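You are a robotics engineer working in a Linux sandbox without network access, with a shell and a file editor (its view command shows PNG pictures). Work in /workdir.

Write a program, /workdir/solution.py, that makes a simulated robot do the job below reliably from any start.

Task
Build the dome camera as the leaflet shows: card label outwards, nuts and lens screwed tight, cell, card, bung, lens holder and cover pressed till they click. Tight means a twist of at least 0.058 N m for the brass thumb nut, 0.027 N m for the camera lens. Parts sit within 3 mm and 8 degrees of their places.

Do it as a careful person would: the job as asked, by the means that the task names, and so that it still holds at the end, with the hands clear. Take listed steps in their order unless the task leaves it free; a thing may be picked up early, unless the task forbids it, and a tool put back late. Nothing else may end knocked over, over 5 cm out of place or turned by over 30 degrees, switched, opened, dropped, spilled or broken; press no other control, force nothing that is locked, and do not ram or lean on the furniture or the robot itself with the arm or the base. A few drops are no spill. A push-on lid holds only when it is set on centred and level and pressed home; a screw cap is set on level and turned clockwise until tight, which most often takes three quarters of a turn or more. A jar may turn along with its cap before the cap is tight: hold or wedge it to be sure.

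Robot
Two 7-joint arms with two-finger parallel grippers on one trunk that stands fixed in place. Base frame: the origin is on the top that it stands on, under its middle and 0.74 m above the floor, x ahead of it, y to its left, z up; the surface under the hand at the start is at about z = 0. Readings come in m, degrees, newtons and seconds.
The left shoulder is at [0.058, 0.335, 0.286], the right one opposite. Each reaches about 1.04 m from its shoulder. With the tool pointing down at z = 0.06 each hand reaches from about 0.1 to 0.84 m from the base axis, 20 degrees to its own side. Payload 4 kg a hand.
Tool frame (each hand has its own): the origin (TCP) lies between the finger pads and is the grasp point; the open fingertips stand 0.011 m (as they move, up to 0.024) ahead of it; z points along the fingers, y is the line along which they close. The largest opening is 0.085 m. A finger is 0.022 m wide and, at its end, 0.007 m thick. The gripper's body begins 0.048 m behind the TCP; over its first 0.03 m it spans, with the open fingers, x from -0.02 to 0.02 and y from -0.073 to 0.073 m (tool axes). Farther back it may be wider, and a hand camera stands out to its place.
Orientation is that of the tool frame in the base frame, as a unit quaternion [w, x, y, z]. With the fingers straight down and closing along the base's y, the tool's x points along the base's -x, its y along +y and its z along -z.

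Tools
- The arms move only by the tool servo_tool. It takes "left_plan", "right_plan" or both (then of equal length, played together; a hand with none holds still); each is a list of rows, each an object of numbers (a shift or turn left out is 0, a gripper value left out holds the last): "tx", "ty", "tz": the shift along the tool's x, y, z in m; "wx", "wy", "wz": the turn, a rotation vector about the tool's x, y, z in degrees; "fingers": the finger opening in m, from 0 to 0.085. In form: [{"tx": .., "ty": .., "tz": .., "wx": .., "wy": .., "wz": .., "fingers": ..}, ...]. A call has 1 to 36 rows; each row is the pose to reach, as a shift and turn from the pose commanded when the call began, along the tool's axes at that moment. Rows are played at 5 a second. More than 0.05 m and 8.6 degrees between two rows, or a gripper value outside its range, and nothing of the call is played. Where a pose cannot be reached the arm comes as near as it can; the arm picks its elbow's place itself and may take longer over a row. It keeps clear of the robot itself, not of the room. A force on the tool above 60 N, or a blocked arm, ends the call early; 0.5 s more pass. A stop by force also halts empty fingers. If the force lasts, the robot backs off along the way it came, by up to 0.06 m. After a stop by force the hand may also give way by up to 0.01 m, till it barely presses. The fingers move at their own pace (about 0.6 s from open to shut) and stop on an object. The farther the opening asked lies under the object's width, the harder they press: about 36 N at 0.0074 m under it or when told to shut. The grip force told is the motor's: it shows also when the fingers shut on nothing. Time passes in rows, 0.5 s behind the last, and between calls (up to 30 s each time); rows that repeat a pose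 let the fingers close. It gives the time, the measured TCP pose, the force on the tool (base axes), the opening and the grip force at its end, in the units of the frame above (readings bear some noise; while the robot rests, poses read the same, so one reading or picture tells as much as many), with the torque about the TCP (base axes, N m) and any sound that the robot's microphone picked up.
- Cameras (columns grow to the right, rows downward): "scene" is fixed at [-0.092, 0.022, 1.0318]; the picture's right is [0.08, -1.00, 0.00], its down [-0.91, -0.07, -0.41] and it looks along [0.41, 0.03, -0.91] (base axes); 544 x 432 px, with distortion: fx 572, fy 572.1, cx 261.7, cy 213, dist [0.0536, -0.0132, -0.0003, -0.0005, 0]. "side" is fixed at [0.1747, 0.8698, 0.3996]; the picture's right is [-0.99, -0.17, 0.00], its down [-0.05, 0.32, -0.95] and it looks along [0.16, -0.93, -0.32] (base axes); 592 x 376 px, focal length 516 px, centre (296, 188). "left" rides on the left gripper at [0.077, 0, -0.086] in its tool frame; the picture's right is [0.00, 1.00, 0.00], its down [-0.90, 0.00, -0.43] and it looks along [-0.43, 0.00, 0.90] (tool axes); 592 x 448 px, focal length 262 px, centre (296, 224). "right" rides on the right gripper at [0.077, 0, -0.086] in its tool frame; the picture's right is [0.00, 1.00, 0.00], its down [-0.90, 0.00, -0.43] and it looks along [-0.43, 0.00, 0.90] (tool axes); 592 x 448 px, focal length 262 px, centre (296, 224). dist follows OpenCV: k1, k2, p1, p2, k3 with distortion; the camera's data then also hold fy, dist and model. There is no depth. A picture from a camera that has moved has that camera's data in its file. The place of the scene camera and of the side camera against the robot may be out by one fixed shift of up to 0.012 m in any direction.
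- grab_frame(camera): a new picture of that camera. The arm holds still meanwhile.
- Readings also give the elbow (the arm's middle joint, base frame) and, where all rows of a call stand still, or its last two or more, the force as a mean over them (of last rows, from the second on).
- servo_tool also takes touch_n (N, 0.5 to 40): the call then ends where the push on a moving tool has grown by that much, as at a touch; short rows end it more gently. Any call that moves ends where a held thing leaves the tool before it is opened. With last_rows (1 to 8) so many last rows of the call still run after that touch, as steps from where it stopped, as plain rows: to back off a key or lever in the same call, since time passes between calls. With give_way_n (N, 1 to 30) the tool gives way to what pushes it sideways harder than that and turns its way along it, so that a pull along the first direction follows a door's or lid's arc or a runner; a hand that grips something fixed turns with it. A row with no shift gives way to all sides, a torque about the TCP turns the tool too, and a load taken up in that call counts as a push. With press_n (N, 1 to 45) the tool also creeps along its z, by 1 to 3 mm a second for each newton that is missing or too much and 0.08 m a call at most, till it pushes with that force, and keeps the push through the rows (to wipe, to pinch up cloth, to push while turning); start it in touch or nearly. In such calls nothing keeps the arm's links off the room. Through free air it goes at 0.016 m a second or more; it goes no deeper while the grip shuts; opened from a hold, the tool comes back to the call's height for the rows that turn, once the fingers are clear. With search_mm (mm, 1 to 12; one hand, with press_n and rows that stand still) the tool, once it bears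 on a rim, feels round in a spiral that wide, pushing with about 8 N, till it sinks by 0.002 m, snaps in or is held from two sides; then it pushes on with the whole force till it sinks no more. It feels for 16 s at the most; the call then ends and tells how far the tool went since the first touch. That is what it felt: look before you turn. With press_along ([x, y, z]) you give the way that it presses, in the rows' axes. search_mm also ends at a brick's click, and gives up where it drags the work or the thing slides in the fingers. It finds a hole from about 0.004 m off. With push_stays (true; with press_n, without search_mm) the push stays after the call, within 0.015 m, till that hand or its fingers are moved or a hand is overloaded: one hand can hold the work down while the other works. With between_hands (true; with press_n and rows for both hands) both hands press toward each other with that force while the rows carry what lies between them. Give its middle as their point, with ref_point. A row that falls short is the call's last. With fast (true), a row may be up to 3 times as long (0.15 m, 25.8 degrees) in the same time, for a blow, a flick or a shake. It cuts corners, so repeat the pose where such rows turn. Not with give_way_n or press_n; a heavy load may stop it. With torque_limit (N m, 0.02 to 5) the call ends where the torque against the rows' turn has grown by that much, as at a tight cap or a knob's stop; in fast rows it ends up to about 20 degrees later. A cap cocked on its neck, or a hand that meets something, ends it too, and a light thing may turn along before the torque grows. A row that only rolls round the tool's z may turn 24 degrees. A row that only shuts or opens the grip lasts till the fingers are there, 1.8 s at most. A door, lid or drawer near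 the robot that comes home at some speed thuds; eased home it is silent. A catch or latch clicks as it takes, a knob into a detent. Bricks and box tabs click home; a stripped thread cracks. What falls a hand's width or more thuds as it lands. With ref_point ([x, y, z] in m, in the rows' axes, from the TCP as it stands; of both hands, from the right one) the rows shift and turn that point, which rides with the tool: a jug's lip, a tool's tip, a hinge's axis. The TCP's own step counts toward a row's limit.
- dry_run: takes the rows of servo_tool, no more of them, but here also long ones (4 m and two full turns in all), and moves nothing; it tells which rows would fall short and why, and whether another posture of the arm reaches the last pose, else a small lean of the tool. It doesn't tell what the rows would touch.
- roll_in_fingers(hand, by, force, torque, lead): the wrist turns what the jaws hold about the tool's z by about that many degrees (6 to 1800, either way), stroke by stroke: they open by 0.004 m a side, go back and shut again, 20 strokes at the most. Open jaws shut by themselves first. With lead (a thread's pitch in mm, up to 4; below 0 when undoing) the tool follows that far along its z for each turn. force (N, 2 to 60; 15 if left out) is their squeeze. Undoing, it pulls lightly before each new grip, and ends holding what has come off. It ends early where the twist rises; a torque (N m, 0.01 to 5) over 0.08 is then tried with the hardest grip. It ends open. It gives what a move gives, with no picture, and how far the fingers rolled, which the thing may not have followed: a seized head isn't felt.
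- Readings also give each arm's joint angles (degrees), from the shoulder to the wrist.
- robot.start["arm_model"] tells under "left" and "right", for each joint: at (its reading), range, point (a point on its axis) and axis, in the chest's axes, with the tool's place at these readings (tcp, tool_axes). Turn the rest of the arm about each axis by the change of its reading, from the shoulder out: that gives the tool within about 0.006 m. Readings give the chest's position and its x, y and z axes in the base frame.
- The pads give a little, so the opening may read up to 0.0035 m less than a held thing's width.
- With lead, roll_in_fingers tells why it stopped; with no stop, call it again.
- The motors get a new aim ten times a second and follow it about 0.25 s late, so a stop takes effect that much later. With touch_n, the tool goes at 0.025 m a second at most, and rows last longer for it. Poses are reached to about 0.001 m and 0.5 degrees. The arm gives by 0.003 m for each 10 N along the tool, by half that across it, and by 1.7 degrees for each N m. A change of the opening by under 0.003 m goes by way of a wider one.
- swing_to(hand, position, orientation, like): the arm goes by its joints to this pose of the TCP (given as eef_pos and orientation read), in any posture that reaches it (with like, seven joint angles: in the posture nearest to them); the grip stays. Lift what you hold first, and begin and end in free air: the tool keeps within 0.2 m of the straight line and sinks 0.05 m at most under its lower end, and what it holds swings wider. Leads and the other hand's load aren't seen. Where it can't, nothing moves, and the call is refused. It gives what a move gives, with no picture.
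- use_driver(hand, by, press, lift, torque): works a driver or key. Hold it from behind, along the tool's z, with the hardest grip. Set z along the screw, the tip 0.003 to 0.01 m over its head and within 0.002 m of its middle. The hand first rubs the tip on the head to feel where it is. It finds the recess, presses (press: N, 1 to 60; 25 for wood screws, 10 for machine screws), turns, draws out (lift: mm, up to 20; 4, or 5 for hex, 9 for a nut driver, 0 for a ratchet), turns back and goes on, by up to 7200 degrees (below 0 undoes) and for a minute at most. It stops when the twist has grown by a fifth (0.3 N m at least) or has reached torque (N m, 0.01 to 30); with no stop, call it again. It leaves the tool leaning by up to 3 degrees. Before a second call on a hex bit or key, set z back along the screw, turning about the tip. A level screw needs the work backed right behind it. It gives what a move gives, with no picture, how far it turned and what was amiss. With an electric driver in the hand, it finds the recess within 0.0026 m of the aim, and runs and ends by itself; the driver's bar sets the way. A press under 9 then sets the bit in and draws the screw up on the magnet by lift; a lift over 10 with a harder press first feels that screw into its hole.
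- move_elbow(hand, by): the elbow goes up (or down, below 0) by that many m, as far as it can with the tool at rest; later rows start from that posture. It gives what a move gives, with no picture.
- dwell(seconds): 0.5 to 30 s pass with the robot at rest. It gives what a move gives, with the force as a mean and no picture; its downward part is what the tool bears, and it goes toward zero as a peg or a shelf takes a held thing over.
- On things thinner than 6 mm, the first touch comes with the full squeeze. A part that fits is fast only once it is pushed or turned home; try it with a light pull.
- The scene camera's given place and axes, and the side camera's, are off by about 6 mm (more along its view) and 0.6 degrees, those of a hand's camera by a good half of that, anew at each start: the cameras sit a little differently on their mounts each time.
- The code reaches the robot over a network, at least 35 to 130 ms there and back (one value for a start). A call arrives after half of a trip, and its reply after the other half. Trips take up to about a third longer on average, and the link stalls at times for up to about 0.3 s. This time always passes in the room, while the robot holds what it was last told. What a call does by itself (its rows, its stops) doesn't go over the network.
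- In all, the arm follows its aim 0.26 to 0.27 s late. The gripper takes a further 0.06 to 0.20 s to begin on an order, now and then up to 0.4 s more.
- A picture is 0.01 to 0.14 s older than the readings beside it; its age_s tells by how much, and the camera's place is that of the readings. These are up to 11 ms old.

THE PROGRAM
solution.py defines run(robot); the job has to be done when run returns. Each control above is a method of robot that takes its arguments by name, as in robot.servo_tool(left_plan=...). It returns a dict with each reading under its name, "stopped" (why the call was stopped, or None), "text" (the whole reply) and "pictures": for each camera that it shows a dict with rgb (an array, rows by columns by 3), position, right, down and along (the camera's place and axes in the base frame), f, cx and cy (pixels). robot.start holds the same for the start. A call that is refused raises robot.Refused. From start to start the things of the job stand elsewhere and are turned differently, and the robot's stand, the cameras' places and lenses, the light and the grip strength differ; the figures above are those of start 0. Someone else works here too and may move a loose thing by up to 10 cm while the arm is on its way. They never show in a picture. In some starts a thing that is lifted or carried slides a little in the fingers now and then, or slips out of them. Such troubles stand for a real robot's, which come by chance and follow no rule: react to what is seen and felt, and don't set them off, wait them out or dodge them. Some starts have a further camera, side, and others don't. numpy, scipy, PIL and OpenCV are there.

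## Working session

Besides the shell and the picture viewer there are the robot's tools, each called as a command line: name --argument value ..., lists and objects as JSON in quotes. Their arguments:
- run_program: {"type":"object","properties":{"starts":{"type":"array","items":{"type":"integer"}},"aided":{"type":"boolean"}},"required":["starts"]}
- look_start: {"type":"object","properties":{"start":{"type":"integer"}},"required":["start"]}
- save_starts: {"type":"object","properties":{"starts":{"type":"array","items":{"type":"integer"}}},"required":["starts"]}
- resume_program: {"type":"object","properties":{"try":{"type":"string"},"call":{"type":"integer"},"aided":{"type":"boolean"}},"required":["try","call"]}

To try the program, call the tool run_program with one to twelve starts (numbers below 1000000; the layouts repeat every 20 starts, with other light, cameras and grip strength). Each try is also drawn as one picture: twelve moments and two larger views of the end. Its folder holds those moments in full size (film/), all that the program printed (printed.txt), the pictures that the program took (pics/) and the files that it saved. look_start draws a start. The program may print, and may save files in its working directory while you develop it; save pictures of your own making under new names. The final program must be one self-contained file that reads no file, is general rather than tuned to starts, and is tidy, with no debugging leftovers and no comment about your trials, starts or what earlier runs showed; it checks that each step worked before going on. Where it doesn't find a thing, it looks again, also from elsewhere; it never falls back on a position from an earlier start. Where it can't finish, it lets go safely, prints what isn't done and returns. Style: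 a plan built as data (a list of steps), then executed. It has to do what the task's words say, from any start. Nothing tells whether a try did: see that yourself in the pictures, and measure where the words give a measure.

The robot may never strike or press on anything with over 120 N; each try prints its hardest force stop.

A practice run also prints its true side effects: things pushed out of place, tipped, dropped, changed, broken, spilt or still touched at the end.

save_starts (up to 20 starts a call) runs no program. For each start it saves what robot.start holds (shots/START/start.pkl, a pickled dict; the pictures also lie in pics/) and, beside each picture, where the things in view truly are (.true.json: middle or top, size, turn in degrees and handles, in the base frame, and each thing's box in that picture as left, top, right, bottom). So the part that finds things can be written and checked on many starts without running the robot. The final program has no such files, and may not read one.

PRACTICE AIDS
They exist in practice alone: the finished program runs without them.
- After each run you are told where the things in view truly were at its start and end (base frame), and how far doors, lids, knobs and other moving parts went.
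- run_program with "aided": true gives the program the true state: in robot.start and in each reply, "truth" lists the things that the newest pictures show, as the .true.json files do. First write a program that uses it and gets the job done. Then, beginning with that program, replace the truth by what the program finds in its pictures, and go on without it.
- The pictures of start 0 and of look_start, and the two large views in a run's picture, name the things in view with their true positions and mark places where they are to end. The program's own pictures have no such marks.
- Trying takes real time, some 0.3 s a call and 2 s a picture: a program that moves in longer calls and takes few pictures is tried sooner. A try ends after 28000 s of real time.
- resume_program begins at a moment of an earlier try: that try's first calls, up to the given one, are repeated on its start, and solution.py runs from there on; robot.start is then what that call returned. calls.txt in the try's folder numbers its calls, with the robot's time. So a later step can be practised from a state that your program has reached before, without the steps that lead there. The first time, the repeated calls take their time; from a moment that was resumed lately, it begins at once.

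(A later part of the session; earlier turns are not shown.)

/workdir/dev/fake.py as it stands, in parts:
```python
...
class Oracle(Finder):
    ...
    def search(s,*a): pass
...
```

```bash
cd /workdir && for r in runs/019_start*; do echo -n "${r:9}: "; awk '/=== STEP 12/{f=1} f&&/=== STEP/{printf "[%s] ",$4} f&&/heard.:/{match($0,/heard.: .[a-z, ]*/); printf "%s%s(%s) ", $3, ($0~/press_n/?"P":$0~/touch_n/?"T":""), substr($0,RSTART+9,RLENGTH-9)}' $r/log.txt; echo; done; ./lx 019_start19 "^766" 24; ./lx 019_start13 "^769" 14
```

```text
start10: [12] servoT(snap) [13] [14] servoT(pop) servoT(snap) [15] servoT(pop) servoP(snap) [16] servoP(snap) 
start12: [12] servoT(snap) [13] [14] servoT(pop) servoT(snap) [15] [16] servoP(snap) 
start13: [12] servoT(snap) [13] [14] servoT(pop) servoT(snap) [15] servoP(pop) servoT(snap) [16] servoP(snap) 
start15: [12] servoT(snap) [13] [14] servoP(pop) servoT(snap) [15] [16] servoP(snap) 
start16: [12] servoT(snap) [13] [14] servoT(pop) servoT(snap) [15] [16] servoT(snap) 
start17: 
start18: [12] servoT(snap) [13] [14] servoP(pop) servoT(snap) [15] servoP(pop) servoT(snap) [16] servoT(snap) 
start19: [12] servoT(snap) [13] [14] servoP(pop) servoT(snap) [15] servoT(pop) servoT(snap) [16] servoT(snap) 
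start3: [12] servoT(snap) [13] [14] servoP(pop) servoT(snap) [15] servoT(pop) servoT(snap) [16] servoT(snap) 
start5: [12] servoT(snap) [13] [14] servoP(pop) servoT(snap) [15] [16] servoP(snap) 
start6: [12] servoT(snap) [13] [14] servoT(pop) servoT(snap) [15] [16] servoP(snap) 
start7: [12] servoT(snap) [13] [14] servoP(pop) servoT(snap) [15] servoP(pop) servoP(snap) [16] servoT(snap) 
# follow_base [321.2 -20.2 0. ] yaw -0.76 score 0.38
771 t1841 l 12 touch_n: 3 p [320.4 -19.8 84.8] yaw 89.6 tilt 0.2 F [0.7, -0.3, -0.4] Tz 0.0 op 31.4 g 28 S11: touch heard: pop, S11: "touch"
772 t1843 l 6 press_n: 6 p [320.9 -20.7 84. ] yaw 89.6 tilt 0.2 F [-1.6, 0.8, 6.3] Tz -0.02 op 31.4 g 28 
773 t1845 l 6 press_n: 1 p [320.9 -20.7 84.4] yaw 89.6 tilt 0.2 F [-0.4, -0.3, 0.5] Tz 0.05 op 31.4 g 28 
# follow_base [321.2 -20.7 0. ] yaw -0.62 score 0.40
# confirm ok ERR [ 0.2 -0.7 0. ] true tilt 0 yaw -91
783 t1858 l 6 touch_n: 2 p [320.7 -20.4 95.4] yaw 90.2 tilt 0.2 F [-0.5, -0.2, 0.3] Tz 0.02 op 22.2 g 1 S5: touch heard: snap, S5: "touch"
784 t1860 l 6 press_n: 1 p [321.1 -19.5 95.5] yaw 90.2 tilt 0.2 F [-0.5, -0.2, 1.0] Tz 0.03 op 22.2 g 0 
# === STEP 16 cover call 785 t 1860.7
# identify 2 views: cover [ 512. -353. 51.3] tilt 5 yaw -1.6 s 0.60
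# seated no
# choose right grasp [ 514.5 -354.2 80.2] yaw 149 tilt 5 goal [ 102.6 -268.9 8. ] yaw 151 tilt 0 STAGING
801 t1885 r 1 touch_n: 4 p [ 513.4 -356.7 79.6] yaw 148.6 tilt 5.8 F [0.1, 0.8, -1.1] Tz 0.02 op 68.2 g 0 
# take width 53.3 foot 6.6
805 t1890 r 1 touch_n: 12 p [ 515.3 -355.4 101.2] yaw 148.8 tilt 5.7 F [-0.4, -0.5, -1.3] Tz 0.02 op 53.3 g 28 
812 t1899 r 12 touch_n: 3 p [ 419.6 -290.1 83.5] yaw 150.1 tilt 0.1 F [-0.5, -0.3, -0.4] Tz -0.02 op 53.3 g 27 S12: touch 
813 t1900 r 6 press_n: 1 p [ 419.6 -290.1 83.5] yaw 150.1 tilt 0.2 F [0.3, 0.2, -0.3] Tz 0.02 op 53.3 g 27 
# identify 2 views: cover [ 420. -290.7 53. ] tilt 0 yaw 0.0 s 0.47
# seated no
# choose right grasp [ 420. -290.7 82. ] yaw -120 tilt 0 goal [ 0. 0. 14.] yaw -120 tilt 0
825 t1915 r 1 touch_n: 4 p [ 419.6 -290.9 81.9] yaw -120.1 tilt 0.3 F [-0.9, -0.2, -0.3] Tz -0.03 op 68.1 g 0 
# take width 55.9 foot 8.0
828 t1919 r 1 touch_n: 12 p [ 419.1 -290.7 101.6] yaw -120.1 tilt 0.2 F [0.1, -0.7, -0.3] Tz 0.0 op 55.9 g 27 
# follow_base [321.2 -20.7 0. ] yaw -0.62 score 0.00
# follow_base [321.4 130.5 0. ] yaw -1.25 score 0.38
771 t1840 l 12 touch_n: 3 p [321.3 130.8 83.2] yaw 119.0 tilt 0.1 F [0.1, 0.0, 0.6] Tz 0.0 op 30.6 g 34 S12: touch 
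772 t1842 l 6 press_n: 6 p [321.5 130.5 82.8] yaw 119.0 tilt 0.2 F [-0.4, 0.1, 6.2] Tz -0.03 op 30.6 g 34 heard: pop
773 t1844 l 6 press_n: 1 p [321.2 130.5 83.1] yaw 119.0 tilt 0.1 F [-0.6, 0.3, 0.7] Tz -0.02 op 30.6 g 34 
# follow_base [321.4 130.2 0. ] yaw -1.13 score 0.35
# confirm ok ERR [0.4 0.2 0. ] true tilt 0 yaw -170
781 t1855 l 6 touch_n: 2 p [321. 129.8 95.5] yaw 119.7 tilt 0.2 F [-0.8, 0.1, 1.1] Tz 0.02 op 22.4 g 0 S5: touch heard: snap, S5: "touch"
782 t1857 l 6 press_n: 1 p [321.1 129.8 95.5] yaw 119.7 tilt 0.1 F [0.1, -0.1, 0.9] Tz -0.02 op 22.4 g 0 
# === STEP 16 cover call 783 t 1857.6
# identify 2 views: cover [ 494. -240.2 50.3] tilt 5 yaw -0.7 s 0.61
# seated no
# choose right grasp [ 495.5 -242.4 79.2] yaw -61 tilt 5 goal [ 104.1 -268. 8. ] yaw -59 tilt 0 STAGING
796 t1880 r 1 touch_n: 4 p [ 495.8 -241.7 77.4] yaw -60.5 tilt 5.4 F [-0.8, -0.4, 0.5] Tz -0.01 op 67.2 g 0 
# take width 53.0 foot 5.5
```

```bash
cd /workdir && ./lg 019_start5 "^654 " 4 150;  ./lg 019_start5 "^726 " 5 150; n=$(grep -n "does not come tight" runs/019_start16/log.txt | head -1 | cut -d: -f1); sed -n "$((n-12)),$((n))p" runs/019_start16/log.txt | sed -E 's/ +/ /g; s/\{[^}]*\}//' | cut -c1-170; echo; python - <<'E'
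import glob,re
for r in sorted(glob.glob('/workdir/runs/019_start*/log.txt')):
    L=[l for l in open(r) if l[0].isdigit() and ' p [' in l];o=[]
    for a,b in zip(L,L[1:]):
        if ' roll_' in b and "'lead': 0.8" in b:
            z=lambda l:float(re.search(r' p \[([^\]]*)\]',l).group(1).split()[2])
            if 'twist' in b or 'nothing' in b: o.append('%.1f>%.1f%s'%(z(a),z(b),'T' if 'twist' in b else 'X'))
    print(r[18:25],' '.join(o))
E
```

```text
654 t1511 roll_ l 0 {'by': 720, 'force': 20, 'torque': 0.12, 'lead': 0.8} p [339.5 30.5 66.4] yaw -1.3 tilt 0.7 F [-0.5, -0.3, 0.4] Tz 0.03 op 21.7 g 
655 t1512 servo l 1 p [339.5 31.9 66.1] yaw -1.3 tilt 0.3 F [1.0, 0.1, 0.4] Tz 0.04 op 21.7 g 0 
656 t1513 servo l 1 p [339.6 30.6 67.3] yaw -1.3 tilt 0.3 F [-0.9, -0.4, -0.1] Tz -0.01 op 21.7 g 0 
657 t1514 roll_ l 0 {'by': 720, 'force': 20, 'torque': 0.12, 'lead': 0.8} p [339.9 30.4 69.1] yaw -1.4 tilt 0.1 F [-0.1, -0.1, 0.5] Tz 0.02 op 0.0 g 1
726 t1624 roll_ l 0 {'by': 720, 'force': 20, 'torque': 0.12, 'lead': 0.8} p [340.3 31.3 66.4] yaw 9.1 tilt 0.4 F [-0.8, -0.1, 0.1] Tz -0.02 op 21.4 g 
727 t1625 servo l 1 p [339.2 31. 66.3] yaw 9.1 tilt 0.4 F [-0.1, 0.0, -0.6] Tz -0.01 op 21.4 g 0 
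728 t1626 servo l 1 p [339.8 31.7 66.2] yaw 8.9 tilt 0.2 F [-0.3, -0.3, 0.3] Tz 0.04 op 21.4 g 0 
729 t1627 servo l 1 p [339.8 30.7 66.3] yaw 8.9 tilt 0.0 F [0.0, -0.8, -0.2] Tz -0.02 op 21.4 g 0 
730 t1628 roll_ l 0 {'by': 720, 'force': 20, 'torque': 0.12, 'lead': 0.8} p [340.2 30.6 69. ] yaw 8.9 tilt 0.0 F [-0.8, 0.5, -0.3] Tz 0.02 op 0.2 g 18
569 t938 servo l 6  p [ 298.9 -188.3 69.2] yaw 179.5 tilt 0.5 F [-0.9, -3.4, 2.0] Tz 0.02 op 13.6 g 45 j3 -23 j7 -79 
# press foot 39.2 latched True cpu 0.0
570 t986 roll_ l 0  p [ 299.1 -188.2 68.8] yaw -0.5 tilt 0.7 F [0.0, 0.3, 0.4] Tz 0.0 op 21.1 g 0 j3 -41 j7 89 {'fingers rolled': 720.0, 'strokes': 5} fingers rolled: 720
571 t987 servo l 1 p [ 299.6 -188.2 69.2] yaw -0.3 tilt 0.3 F [0.4, -0.2, -0.4] Tz 0.01 op 21.1 g 0 j3 -41 j7 89 
572 t1049 roll_ l 0  p [ 298.5 -188.1 67.9] yaw -0.8 tilt 0.8 F [0.3, 0.2, 0.0] Tz 0.01 op 21.1 g 0 j3 -37 j7 91 {'fingers rolled': 720.0, 'strokes': 5} fingers rolled: 7
573 t1050 servo l 1 p [ 298.6 -188.7 67.2] yaw -0.6 tilt 0.3 F [0.0, 0.6, 0.3] Tz 0.01 op 21.1 g 0 j3 -38 j7 91 
574 t1051 servo l 1 p [ 298.7 -188.8 68.2] yaw -0.7 tilt 0.3 F [0.3, -0.3, 0.1] Tz -0.04 op 21.1 g 0 j3 -38 j7 92 
575 t1052 servo l 1 p [ 299.9 -188.5 68.9] yaw -0.7 tilt 0.3 F [-0.8, -0.8, -0.3] Tz -0.03 op 21.1 g 0 j3 -38 j7 92 
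576 t1053 servo l 1 p [ 298.5 -188.4 67.7] yaw -0.7 tilt 0.3 F [-0.3, 0.2, 0.1] Tz -0.01 op 21.1 g 0 j3 -38 j7 92 
577 t1071 roll_ l 0  p [ 299.1 -187. 70.4] yaw 119.2 tilt 0.3 F [0.3, -0.2, 1.7] Tz 0.0 op 0.0 g 36 j3 -8 j7 -10 the grip shut on nothing {'fingers rolled': 60.0, 'stroke
578 t1072 servo l 2 p [ 299.3 -187.5 70.5] yaw 119.2 tilt 0.3 F [-0.2, -0.6, 0.1] Tz 0.03 op 22.1 g 0 j3 -8 j7 -10 
579 t1073 servo l 2 p [ 299.5 -187.8 131.5] yaw 119.2 tilt 0.3 F [-0.3, -1.6, -0.3] Tz -0.01 op 22.1 g 0 j3 -9 j7 -9 
# TROUBLE in screw : it does not come tight

start10 65.4>65.4T 65.6>65.7T 64.0>64.0T
start12 65.5>64.4T 65.5>65.3T 64.5>63.9T
start13 66.5>66.3T 63.9>63.7T 66.0>65.3T
start15 65.0>65.7T 65.2>64.8T 63.2>63.2T
start16 67.7>70.4X 66.2>65.0T 65.1>65.0T 65.8>65.7T 63.7>63.8T
start17 
start18 65.3>65.3T 64.3>64.5T 64.1>63.9T
start19 64.2>64.2T 65.7>66.7T 64.9>64.8T
start3/ 65.2>65.6T 63.7>63.8T 64.0>64.3T
start5/ 64.5>64.6T 65.4>64.3T 67.3>69.1X 65.9>66.4T 66.3>69.0X 65.0>65.2T 65.3>65.1T
start6/ 64.3>64.0T 65.4>63.4T 64.8>64.8T
start7/ 64.0>63.5T 64.5>64.8T 65.4>65.5T
```

```bash
cd /workdir; ls; wc -l src/*; cat build; cat src/a_geometry.py src/b_arm.py
```

```text
__pycache__
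build
dev
lg
lx
pics
runs
shots
solution.py
src
src_019
src_old1
src_old2
src_old3
start0
tru.py
v
  145 src/a_geometry.py
  351 src/b_arm.py
  152 src/c_kit.py
  273 src/d_vision.py
  164 src/e_bench.py
  257 src/f_find.py
  239 src/g_plan.py
  302 src/h_build.py
 1883 total
#!/bin/bash
# usage: build [dev files...]
cd /workdir; cat src/*.py "$@" > solution.py; python -m py_compile solution.py && wc -l solution.py
"""Builds the dome camera with two arms, guided by the hand cameras and by touch.

Lengths are in metres and angles in degrees; tables of sizes are written in millimetres.
"""
import re
from contextlib import suppress
from dataclasses import dataclass, field, replace
from functools import cached_property, lru_cache
from heapq import heapify, heappop, heappush
from itertools import islice, product

import cv2
import numpy as np
from scipy.optimize import least_squares
from scipy.spatial.transform import Rotation

MM = 0.001
X, Y, Z = np.eye(3)


class Trouble(Exception):
    """A move, a look or a fit did not work out."""


# ---------------------------------------------------------------- geometry

def mm(*values):
    return np.array(values, float) * MM


def unit(vector):
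    return vector / np.maximum(np.linalg.norm(vector, axis=-1, keepdims=True), 1e-12)


def wrap(angle, period=360):
    return (angle + period / 2) % period - period / 2


def turn(rotvec):
    return cv2.Rodrigues(np.radians(np.asarray(rotvec, float)))[0]


def rotvec_of(matrix):
    return Rotation.from_matrix(matrix).as_rotvec(degrees=True)


def heading(vector):
    return np.degrees(np.arctan2(vector[1], vector[0]))


def angle_between(first, second):
    return np.degrees(np.arccos(np.clip(unit(first) @ unit(second), -1, 1)))


def flat_distance(first, second):
    return np.linalg.norm((first - second)[..., :2], axis=-1)


def tool_axes(yaw, lean=0):
    """Fingers down. At yaw 0 the camera is on the robot's side; a lean above 0 lowers the camera."""
    return turn(Z * yaw) @ turn(-Y * lean) @ np.diag([-1.0, 1.0, -1.0])


@dataclass
class Pose:
    at: np.ndarray
    axes: np.ndarray = field(default_factory=lambda: np.eye(3))

    def __matmul__(self, other):
        return Pose(self.place(other.at), self.axes @ other.axes)

    def place(self, points):
        return points @ self.axes.T + self.at

    def local(self, points):
        return (points - self.at) @ self.axes

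    def inverse(self):
        return Pose(-self.at @ self.axes, self.axes.T)

    def shifted(self, shift):
        return Pose(self.at + shift, self.axes)

    def backed(self, distance):
        return self.shifted(-self.axes[:, 2] * distance)

    @property
    def yaw(self):
        return heading(self.axes[:, 1]) - 90

    @property
    def tilt(self):
        return angle_between(self.axes[:, 2], Z)


@dataclass
class Solid:
    """A box or a cylinder about its pose, given by half sizes. A cylinder may have a bore."""
    pose: Pose
    half: np.ndarray
    round: bool = False
    paint: str = ""
    bore: float = 0.0

    def distance(self, points):
        offset = np.abs(self.pose.local(points))
        over = offset - self.half
        if self.round:
            radius = np.hypot(offset[:, 0], offset[:, 1])
            over = np.c_[np.maximum(radius - self.half[0], self.bore - radius if self.bore else -1), over[:, 2]]
        return np.linalg.norm(np.maximum(over, 0), axis=1) + np.minimum(over.max(axis=1), 0)

    @cached_property
    def bounds(self):
        reach = np.abs(self.pose.axes) @ self.half
        return self.pose.at - reach, self.pose.at + reach

    def moved(self, pose):
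        return replace(self, pose=pose @ self.pose)

    def corners(self):
        around = circle(12)[:, :2] if self.round else product((-1, 1), (-1, 1))
        return self.pose.place(np.array([(x, y, z) for x, y in around for z in (-1, 1)]) * self.half)


def circle(count):
    angles = np.arange(count) * 2 * np.pi / count
    return np.c_[np.cos(angles), np.sin(angles), np.zeros(count)]


def block(xs, ys, zs, paint=""):
    ends = np.sort(mm(xs, ys, zs))
    return Solid(Pose(ends.mean(axis=1)), np.ptp(ends, axis=1) / 2, False, paint)


def post(x, y, radius, zs, paint="", bore=0):
    return Solid(Pose(mm(x, y, np.mean(zs))), mm(radius, radius, np.ptp(zs) / 2), True, paint, bore * MM)


def clearance(solids, points, radii=0.0, below=0.012):
    """The least gap, up to 0.012 m, between balls about the points and the solids that aren't that far below them all."""
    reach = np.reshape(radii, (-1, 1))
    low, high = (points - reach).min(axis=0) - [0.012, 0.012, below], (points + reach).max(axis=0) + 0.012
    near = [solid for solid in solids if np.all(solid.bounds[0] < high) and np.all(solid.bounds[1] > low)]
    return min([0.012] + [(solid.distance(points) - radii).min() for solid in near])

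# ---------------------------------------------------------------- the arms

WIDE = 0.085
STRIDE, LADEN_STRIDE = 0.044, 0.026
EXITS = ((0.125, 0), (0.18, 0), (0.18, 0.08), (0.24, 0.16))
TABLE_MIDDLE = np.array([0.33, 0, 0])
PARK_Z = 0.52
ROOM = 0.004
EASY_RANGES = np.array([140, 180, 105, 180, 180, 180, 180])
ROW_KEYS = ("tx", "ty", "tz", "wx", "wy", "wz")
TRUNK = [post(0, 0, 55, (0, 110)), block((-90, 80), (-32, 32), (70, 110)), block((-250, 25), (-25, 25), (100, 900))]


def tip_reach(opening):
    """How far the fingertips stand ahead of the TCP."""
    return np.sqrt(0.0575 ** 2 - (opening / 2 - 0.0055) ** 2) - 0.033


def hand_blocks(opening):
    """The pads, their backs, the linkage, the body and the cameras, in the tool frame."""
    gap, tip = opening / 2 / MM, tip_reach(opening) / MM
    finger = [((-11, 11), (gap, gap + 7), (tip - 38, tip)), ((-8, 8), (gap + 7, gap + 13.5), (tip - 38, tip - 6)),
              ((-16, 16), (gap + 1, gap + 30), (tip - 56, tip - 38)),
              ((-20, 20), (gap, max(gap + 31, 67)), (-95, tip - 56))]
    blocks = [block(xs, np.multiply(ys, side), zs) for xs, ys, zs in finger for side in (1, -1)]
    return blocks + [block((-20, 20), (-42, 42), (-80, -48)), block((-39, 39), (-42, 42), (-150, -90)),
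                     block((-56, -20), (-16, 16), (-122, -77)), block((62, 91), (-16, 16), (-120, -80)),
                     block((40, 102), (-16, 16), (-120, -100)), block((30, 90), (-46, 46), (-190, -130))]


@lru_cache(maxsize=None)
def _hand_points(opening_mm):
    points = []
    for index, solid in enumerate(hand_blocks(opening_mm * MM)):
        counts = np.ceil(solid.half * 2 / (0.004 if index < 4 else 0.012)).astype(int) + 1
        grid = np.array(list(product(*(np.linspace(-1, 1, n) for n in counts))))
        points.append(solid.pose.place(grid[np.abs(grid).max(axis=1) == 1] * solid.half))
    return np.vstack(points)


def hand_points(opening):
    return _hand_points(round(opening / MM))


def upper(shape):
    """The points of a hand's shape that lie behind the fingers."""
    return shape[shape[:, 2] < -0.04]


def between(start, goal, pivot=None, long_way=False, stride=STRIDE):
    """Poses from start to goal, a row apart: straight, or on an arc about the pivot."""
    spin = wrap(goal.yaw - start.yaw)
    if long_way:
        spin -= np.copysign(360, spin)
    rest = rotvec_of((turn(Z * spin) @ start.axes).T @ goal.axes)
    pivot, sweep = (start.at, 0) if pivot is None else (pivot, wrap(heading(goal.at - pivot) - heading(start.at - pivot)))
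    first, last = start.at - pivot, turn(-Z * sweep) @ (goal.at - pivot)
    arc = np.radians(sweep) * max(np.hypot(*first[:2]), np.hypot(*last[:2]))
    count = int(max(np.hypot(np.linalg.norm(last - first), arc) / stride, np.hypot(spin, np.linalg.norm(rest)) / 7.8)) + 1
    return [Pose(pivot + turn(Z * sweep * s) @ (first + (last - first) * s), turn(Z * spin * s) @ start.axes @ turn(rest * s))
            for s in np.linspace(0, 1, count + 1)[1:]]


def leg(start, goal):
    return between(start, goal) if np.linalg.norm(goal.at - start.at) > 0.002 or not np.allclose(start.axes, goal.axes) else []


def exits(pose, low=False):
    """Poses to travel by, above this one or else level with it: ever higher, ever nearer to the middle, and also upright."""
    inward = unit((TABLE_MIDDLE - pose.at) * [1, 1, 0])
    attitudes = [pose.axes] + [tool_axes(pose.yaw)] * int(pose.tilt < 165)
    return [pose] * low + [Pose(pose.at + Z * max(0, level - pose.at[2]) + inward * way, axes)
                           for level, way in EXITS for axes in attitudes]


class Link:
    """The line to the robot. It keeps the newest readings, and whether the catch last heard snapped shut or sprang open."""

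    def __init__(self, robot):
        self.robot = robot
        self.reading, self.latched = robot.start, True

    def call(self, control, **arguments):
        try:
            reply = getattr(self.robot, control)(**arguments)
        except self.robot.Refused as refusal:
            raise Trouble(f"{control} was refused: {refusal}") from refusal
        if "left_eef_pos" in reply:
            self.reading = reply
        for sound in re.findall("snap|pop", str(reply.get("heard"))):
            self.latched = sound == "snap"
        return reply


class Arm:
    """One arm: its readings, its kinematics and its moves."""

    def __init__(self, link, name, obstacles):
        self.link, self.name, self.obstacles = link, name, obstacles
        self.side = 1 if name == "left" else -1
        self.other, self.splay, self.aim, self.load = None, 0, self.pose, None
        start = link.robot.start
        model, chest = start["arm_model"][name], Pose(np.array(start["chest position"]), np.array(start["chest axes"]).T)
        self.zero, self.limits = np.array(model["at"]), np.clip(model["range"], -EASY_RANGES[:, None], EASY_RANGES[:, None])
        self.pivots, self.hinges = chest.place(np.array(model["point"])), unit(np.array(model["axis"]) @ chest.axes.T)
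        self.tool = chest @ Pose(np.array(model["tcp"]), turn(rotvec_of(np.array(model["tool_axes"]).T)))
        self.shoulder = np.r_[self.pivots[0][:2], self.pivots[1][2]]
        self.column = post(*self.shoulder[:2] / MM, 52, (0, 340))
        self.far_side = block((-250, 50), (0, -600 * self.side), (100, 900))

    def read(self, what):
        return np.array(self.link.reading[f"{self.name}_{what}"], float)

    @property
    def pose(self):
        return Pose(self.read("eef_pos"), Rotation.from_quat(np.roll(self.read("orientation"), -1)).as_matrix())

    @property
    def joints(self):
        return self.read("joint angles")

    @property
    def opening(self):
        return float(self.read("opening"))

    def forward(self, joints):
        """The tool's pose, and each joint's place and axis."""
        axes, at, pivots, hinges = np.eye(3), np.zeros(3), [], []
        for pivot, hinge, angle in zip(self.pivots, self.hinges, joints - self.zero):
            pivots.append(axes @ pivot + at)
            hinges.append(axes @ hinge)
            axes = axes @ turn(hinge * angle)
            at = pivots[-1] - axes @ pivot
        return Pose(at, axes) @ self.tool, np.array(pivots), np.array(hinges)

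    def solve(self, goal, joints, held=None):
        """The nearest joint angles that reach the goal, as the servo finds them, or None."""
        for _ in range(30):
            tool, pivots, hinges = self.forward(joints)
            error = np.r_[goal.at - tool.at, cv2.Rodrigues(goal.axes @ tool.axes.T)[0].ravel()]
            if np.abs(error).max() < 5e-4:
                return joints
            jacobian = np.vstack([np.cross(hinges, tool.at - pivots).T, hinges.T])
            if held is not None:
                jacobian[:, held] = 0
            step = jacobian.T @ np.linalg.solve(jacobian @ jacobian.T + 1e-5 * np.eye(6), error)
            joints = joints + np.degrees(step) * min(1, 0.5 / np.abs(step).max())
        return None

    def slack(self, joints):
        """How far the joints are from their stops, and the shoulder from its dead point."""
        return min(*(joints - self.limits[:, 0]), *(self.limits[:, 1] - joints), np.hypot(joints[1], abs(joints[2]) - 90) - 27)

    def balls(self, joints):
        """The links, from the foot to the wrist, as a chain of balls."""
        tool, pivots, _ = self.forward(joints)
        chain = [(pivots[0] - Z * 0.11, pivots[1], 0.05), (pivots[1], pivots[3], 0.058), (pivots[3], pivots[5], 0.052),
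                 (pivots[5], tool.backed(0.13).at, 0.048)]
        return (np.vstack([np.linspace(a, b, 12) for a, b, _ in chain]), np.repeat([r for _, _, r in chain], 12))

    def body(self, joints=None):
        """This arm as an obstacle for the other."""
        joints = self.joints if joints is None else joints
        return ([Solid(Pose(centre), np.full(3, radius), True) for centre, radius in zip(*self.balls(joints))][::2]
                + [solid.moved(self.forward(joints)[0]) for solid in hand_blocks(WIDE)])

    def shape(self, opening):
        """Points on the hand and on what it holds, in the tool frame."""
        load = [self.load.pose.place(self.load.kind.corners)] if self.load else []
        return np.vstack([hand_points(opening)[::3]] + load)

    def room(self, joints, solids, shape):
        """The least gap that this posture leaves to the solids, to the arm's own column and to the joints' stops."""
        centres, radii = self.balls(joints)
        return min(self.slack(joints) * ROOM / 2.5, clearance([self.column], centres[36:], radii[36:]),
                   clearance(solids + [self.far_side], centres[14:], radii[14:]),
                   clearance(solids + [self.column], self.forward(joints)[0].place(shape)))

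    def keeps_clear(self, postures, solids, shape, wanted=ROOM):
        """Whether these postures leave room enough. From a cramped first one, it will do that they get no worse."""
        needed = -np.inf
        for joints in postures:
            room = -1 if joints is None else self.room(joints, solids, shape)
            if room < needed:
                return False
            needed = max(needed, min(wanted, room - 0.001))
        return True

    def follow(self, joints, path, solids, shape, wanted=ROOM):
        """The posture in which the servo would end this path, or None if it would not get through."""
        passed = [joints]

        def postures():
            yield joints
            for pose in path:
                passed.append(self.solve(pose, passed[-1]))
                yield passed[-1]

        return passed[-1] if self.keeps_clear(postures(), solids, shape, wanted) else None

    def postures(self, goal):
        """Postures that reach the goal, the one with the elbow straight above the arm first."""
        azimuth = heading(goal.backed(0.31).at - self.shoulder)
        roll = -self.side * wrap(goal.yaw - azimuth - 180)
        for swivel in (0, 30, -30, 60, -60):
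            joints = self.solve(goal, np.array([-self.side * azimuth + 0.7 * swivel, 25, swivel, 100, 0, 60, roll]), held=2)
            if joints is not None:
                yield wrap(joints)

    def servo(self, path, fingers=None, **options):
        """One call through these poses. Its rows count from the pose last commanded, the aim."""
        back, rows = self.aim.inverse(), []
        for pose in path:
            step = back @ pose
            rows.append(dict(zip(ROW_KEYS, np.r_[step.at, rotvec_of(step.axes)].tolist())))
            if fingers is not None:
                rows[-1]["fingers"] = float(np.clip(fingers, 0, WIDE))
        reply = self.link.call("servo_tool", **{f"{self.name}_plan": rows}, **options)
        astray = np.linalg.norm(self.pose.at - path[-1].at) > 0.005
        self.aim = self.pose if reply["stopped"] or astray or "press_n" in options else path[-1]
        return reply

    def play(self, path, fingers=None):
        """Through these poses in free air."""
        while path:
            turns = [np.linalg.norm(rotvec_of(self.aim.axes.T @ pose.axes)) for pose in path[:36]]
            count = next((i for i, angle in enumerate(turns) if angle > 160), len(turns))
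            reply = self.servo(path[:count], fingers)
            if reply["stopped"] or np.linalg.norm(self.pose.at - path[count - 1].at) > 0.008:
                raise Trouble(f"the {self.name} arm did not get through: {reply['stopped'] or 'it fell short'}")
            path = path[count:]

    def move(self, goal, fingers=None):
        self.play(between(self.aim, goal), fingers)

    def settle(self, goal, within=0.0006):
        """Goes to a pose in free air and corrects it till it reads right."""
        self.move(goal)
        for _ in range(3):
            error = self.pose.inverse() @ goal
            tilt = rotvec_of(error.axes)
            if np.hypot(*error.at[:2]) < within and abs(error.at[2]) < 2 * within and np.abs(tilt).max() < 0.7:
                break
            self.move(self.aim @ Pose(0.7 * error.at, turn(0.7 * tilt * (np.abs(tilt) > 0.4))))
        self.aim = goal

    def rest(self, seconds=0.5):
        return self.link.call("dwell", seconds=seconds)

    def grip(self, opening):
        return self.servo([self.aim] * 2, opening)

    def posture_for(self, goal, solids, shape, onward=(), wanted=ROOM):
        """A posture at the goal from which the onward path can be followed, or None."""
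        return next((joints for joints in self.postures(goal) if self.room(joints, solids, shape) > wanted + 0.001
                     and self.follow(joints, onward, solids, upper(shape), wanted) is not None), None)

    def servo_path(self, goal, solids, shape, onward):
        """A path up, across and down to the goal that leaves a good posture for going onward, or None.

        A load is carried low and gently.
        """
        laden = self.load is not None
        pairs = sorted(product(*(enumerate(exits(end, laden)) for end in (self.aim, goal))), key=lambda pair: pair[0][0] + pair[1][0])
        for ((_, top), (_, over)), long_way in product(pairs[:12 + 8 * laden], (False, True)):
            across = between(top, over, self.shoulder, long_way, LADEN_STRIDE if laden else STRIDE)
            path = leg(self.aim, top) + across + leg(over, goal)
            if self.leads_on(path, solids, shape, onward):
                return path
        return None

    def leads_on(self, path, solids, shape, onward):
        joints = self.follow(self.joints, path, solids, shape)
        return joints is not None and abs(joints[2]) < 75 and self.follow(joints, onward, solids, upper(shape)) is not None

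    def stretch(self, path):
        """For how many rows of the path the elbow stays about where it is."""
        joints = self.joints
        for count, pose in enumerate(path, 1):
            joints = self.solve(pose, joints)
            if joints is None or abs(joints[2] - self.joints[2]) > (20 if abs(joints[2]) < 45 else 9):
                return count
        return len(path)

    def swing_path(self, goal, solids, shape, onward):
        """A path up, the postures to swing through by the joints, and the last of these poses; or None."""
        parked = next(self.postures(self.parking(0)))
        for over, top in product(*([pose for pose in exits(end) if pose.at[2] > 0.15] for end in (goal, self.aim))):
            first = self.follow(self.joints, leg(self.aim, top), solids, shape)
            last = self.posture_for(over, solids, shape, leg(over, goal) + list(onward))
            if first is None or last is None or self.follow(last, leg(over, goal), solids, shape) is None:
                continue
            for stops in ([last], [np.r_[parked[:6], first[6]], last], [parked, last]):
                if self.keeps_clear(np.vstack([np.linspace(a, b, 16) for a, b in zip([first] + stops, stops)]), solids, shape):
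                    return leg(self.aim, top), stops
        return None

    def swing(self, joints):
        pose = self.forward(joints)[0]
        reply = self.link.call("swing_to", hand=self.name, position=pose.at.tolist(), like=joints.tolist(),
                               orientation=np.roll(Rotation.from_matrix(pose.axes).as_quat(), 1).tolist())
        self.rest()
        self.aim = self.pose
        if reply["stopped"]:
            raise Trouble(f"the {self.name} arm was stopped: {reply['stopped']}")

    def travel(self, goal, fingers=None, onward=(), detour=True):
        """Goes to a pose in free air, over everything that stands on the table.

        The servo picks the elbow's place itself, so the way is checked anew whenever the elbow has come round a bit.
        """
        solids, shape, path = self.obstacles() + self.other.body(), self.shape(max(fingers or 0, self.opening)), None
        for _ in range(25):
            if not (path and self.leads_on(path, solids, shape, onward)):
                path = self.servo_path(goal, solids, shape, onward)
            if path is None:
                break
            count = self.stretch(path)
            self.play(path[:count], fingers)
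            path = path[count:]
            if not path:
                return
        way = self.swing_path(goal, solids, shape, onward)
        if way:
            self.play(way[0], fingers)
            for joints in way[1]:
                self.swing(joints)
            self.move(goal, fingers)
        elif detour and self.posture_for(goal, solids, shape, onward) is not None:
            self.travel(Pose(TABLE_MIDDLE + [0.04, 0.2 * self.side, 0.2], tool_axes(self.aim.yaw)), fingers, detour=False)
            self.travel(goal, fingers, onward, detour=False)
        else:
            raise Trouble(f"the {self.name} arm has no clear way to its goal")

    def parking(self, roll=None):
        """A pose high up and out to the side, with the wrist rolled by that much, or about as it is now."""
        azimuth, roll = self.side * self.splay, np.clip(self.joints[6], -140, 140) if roll is None else roll
        return Pose(self.shoulder * [1, 1, 0] + turn(Z * azimuth) @ [0.28, 0, PARK_Z], tool_axes(azimuth + 180 - self.side * roll))

    @property
    def parked(self):
        return np.linalg.norm(self.pose.at - self.parking().at) < 0.03

    def parked_body(self):
        return self.body(None if self.parked else next(self.postures(self.parking())))

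    def park(self):
        """Goes out of the other arm's way."""
        if not self.parked:
            self.travel(self.parking())
```

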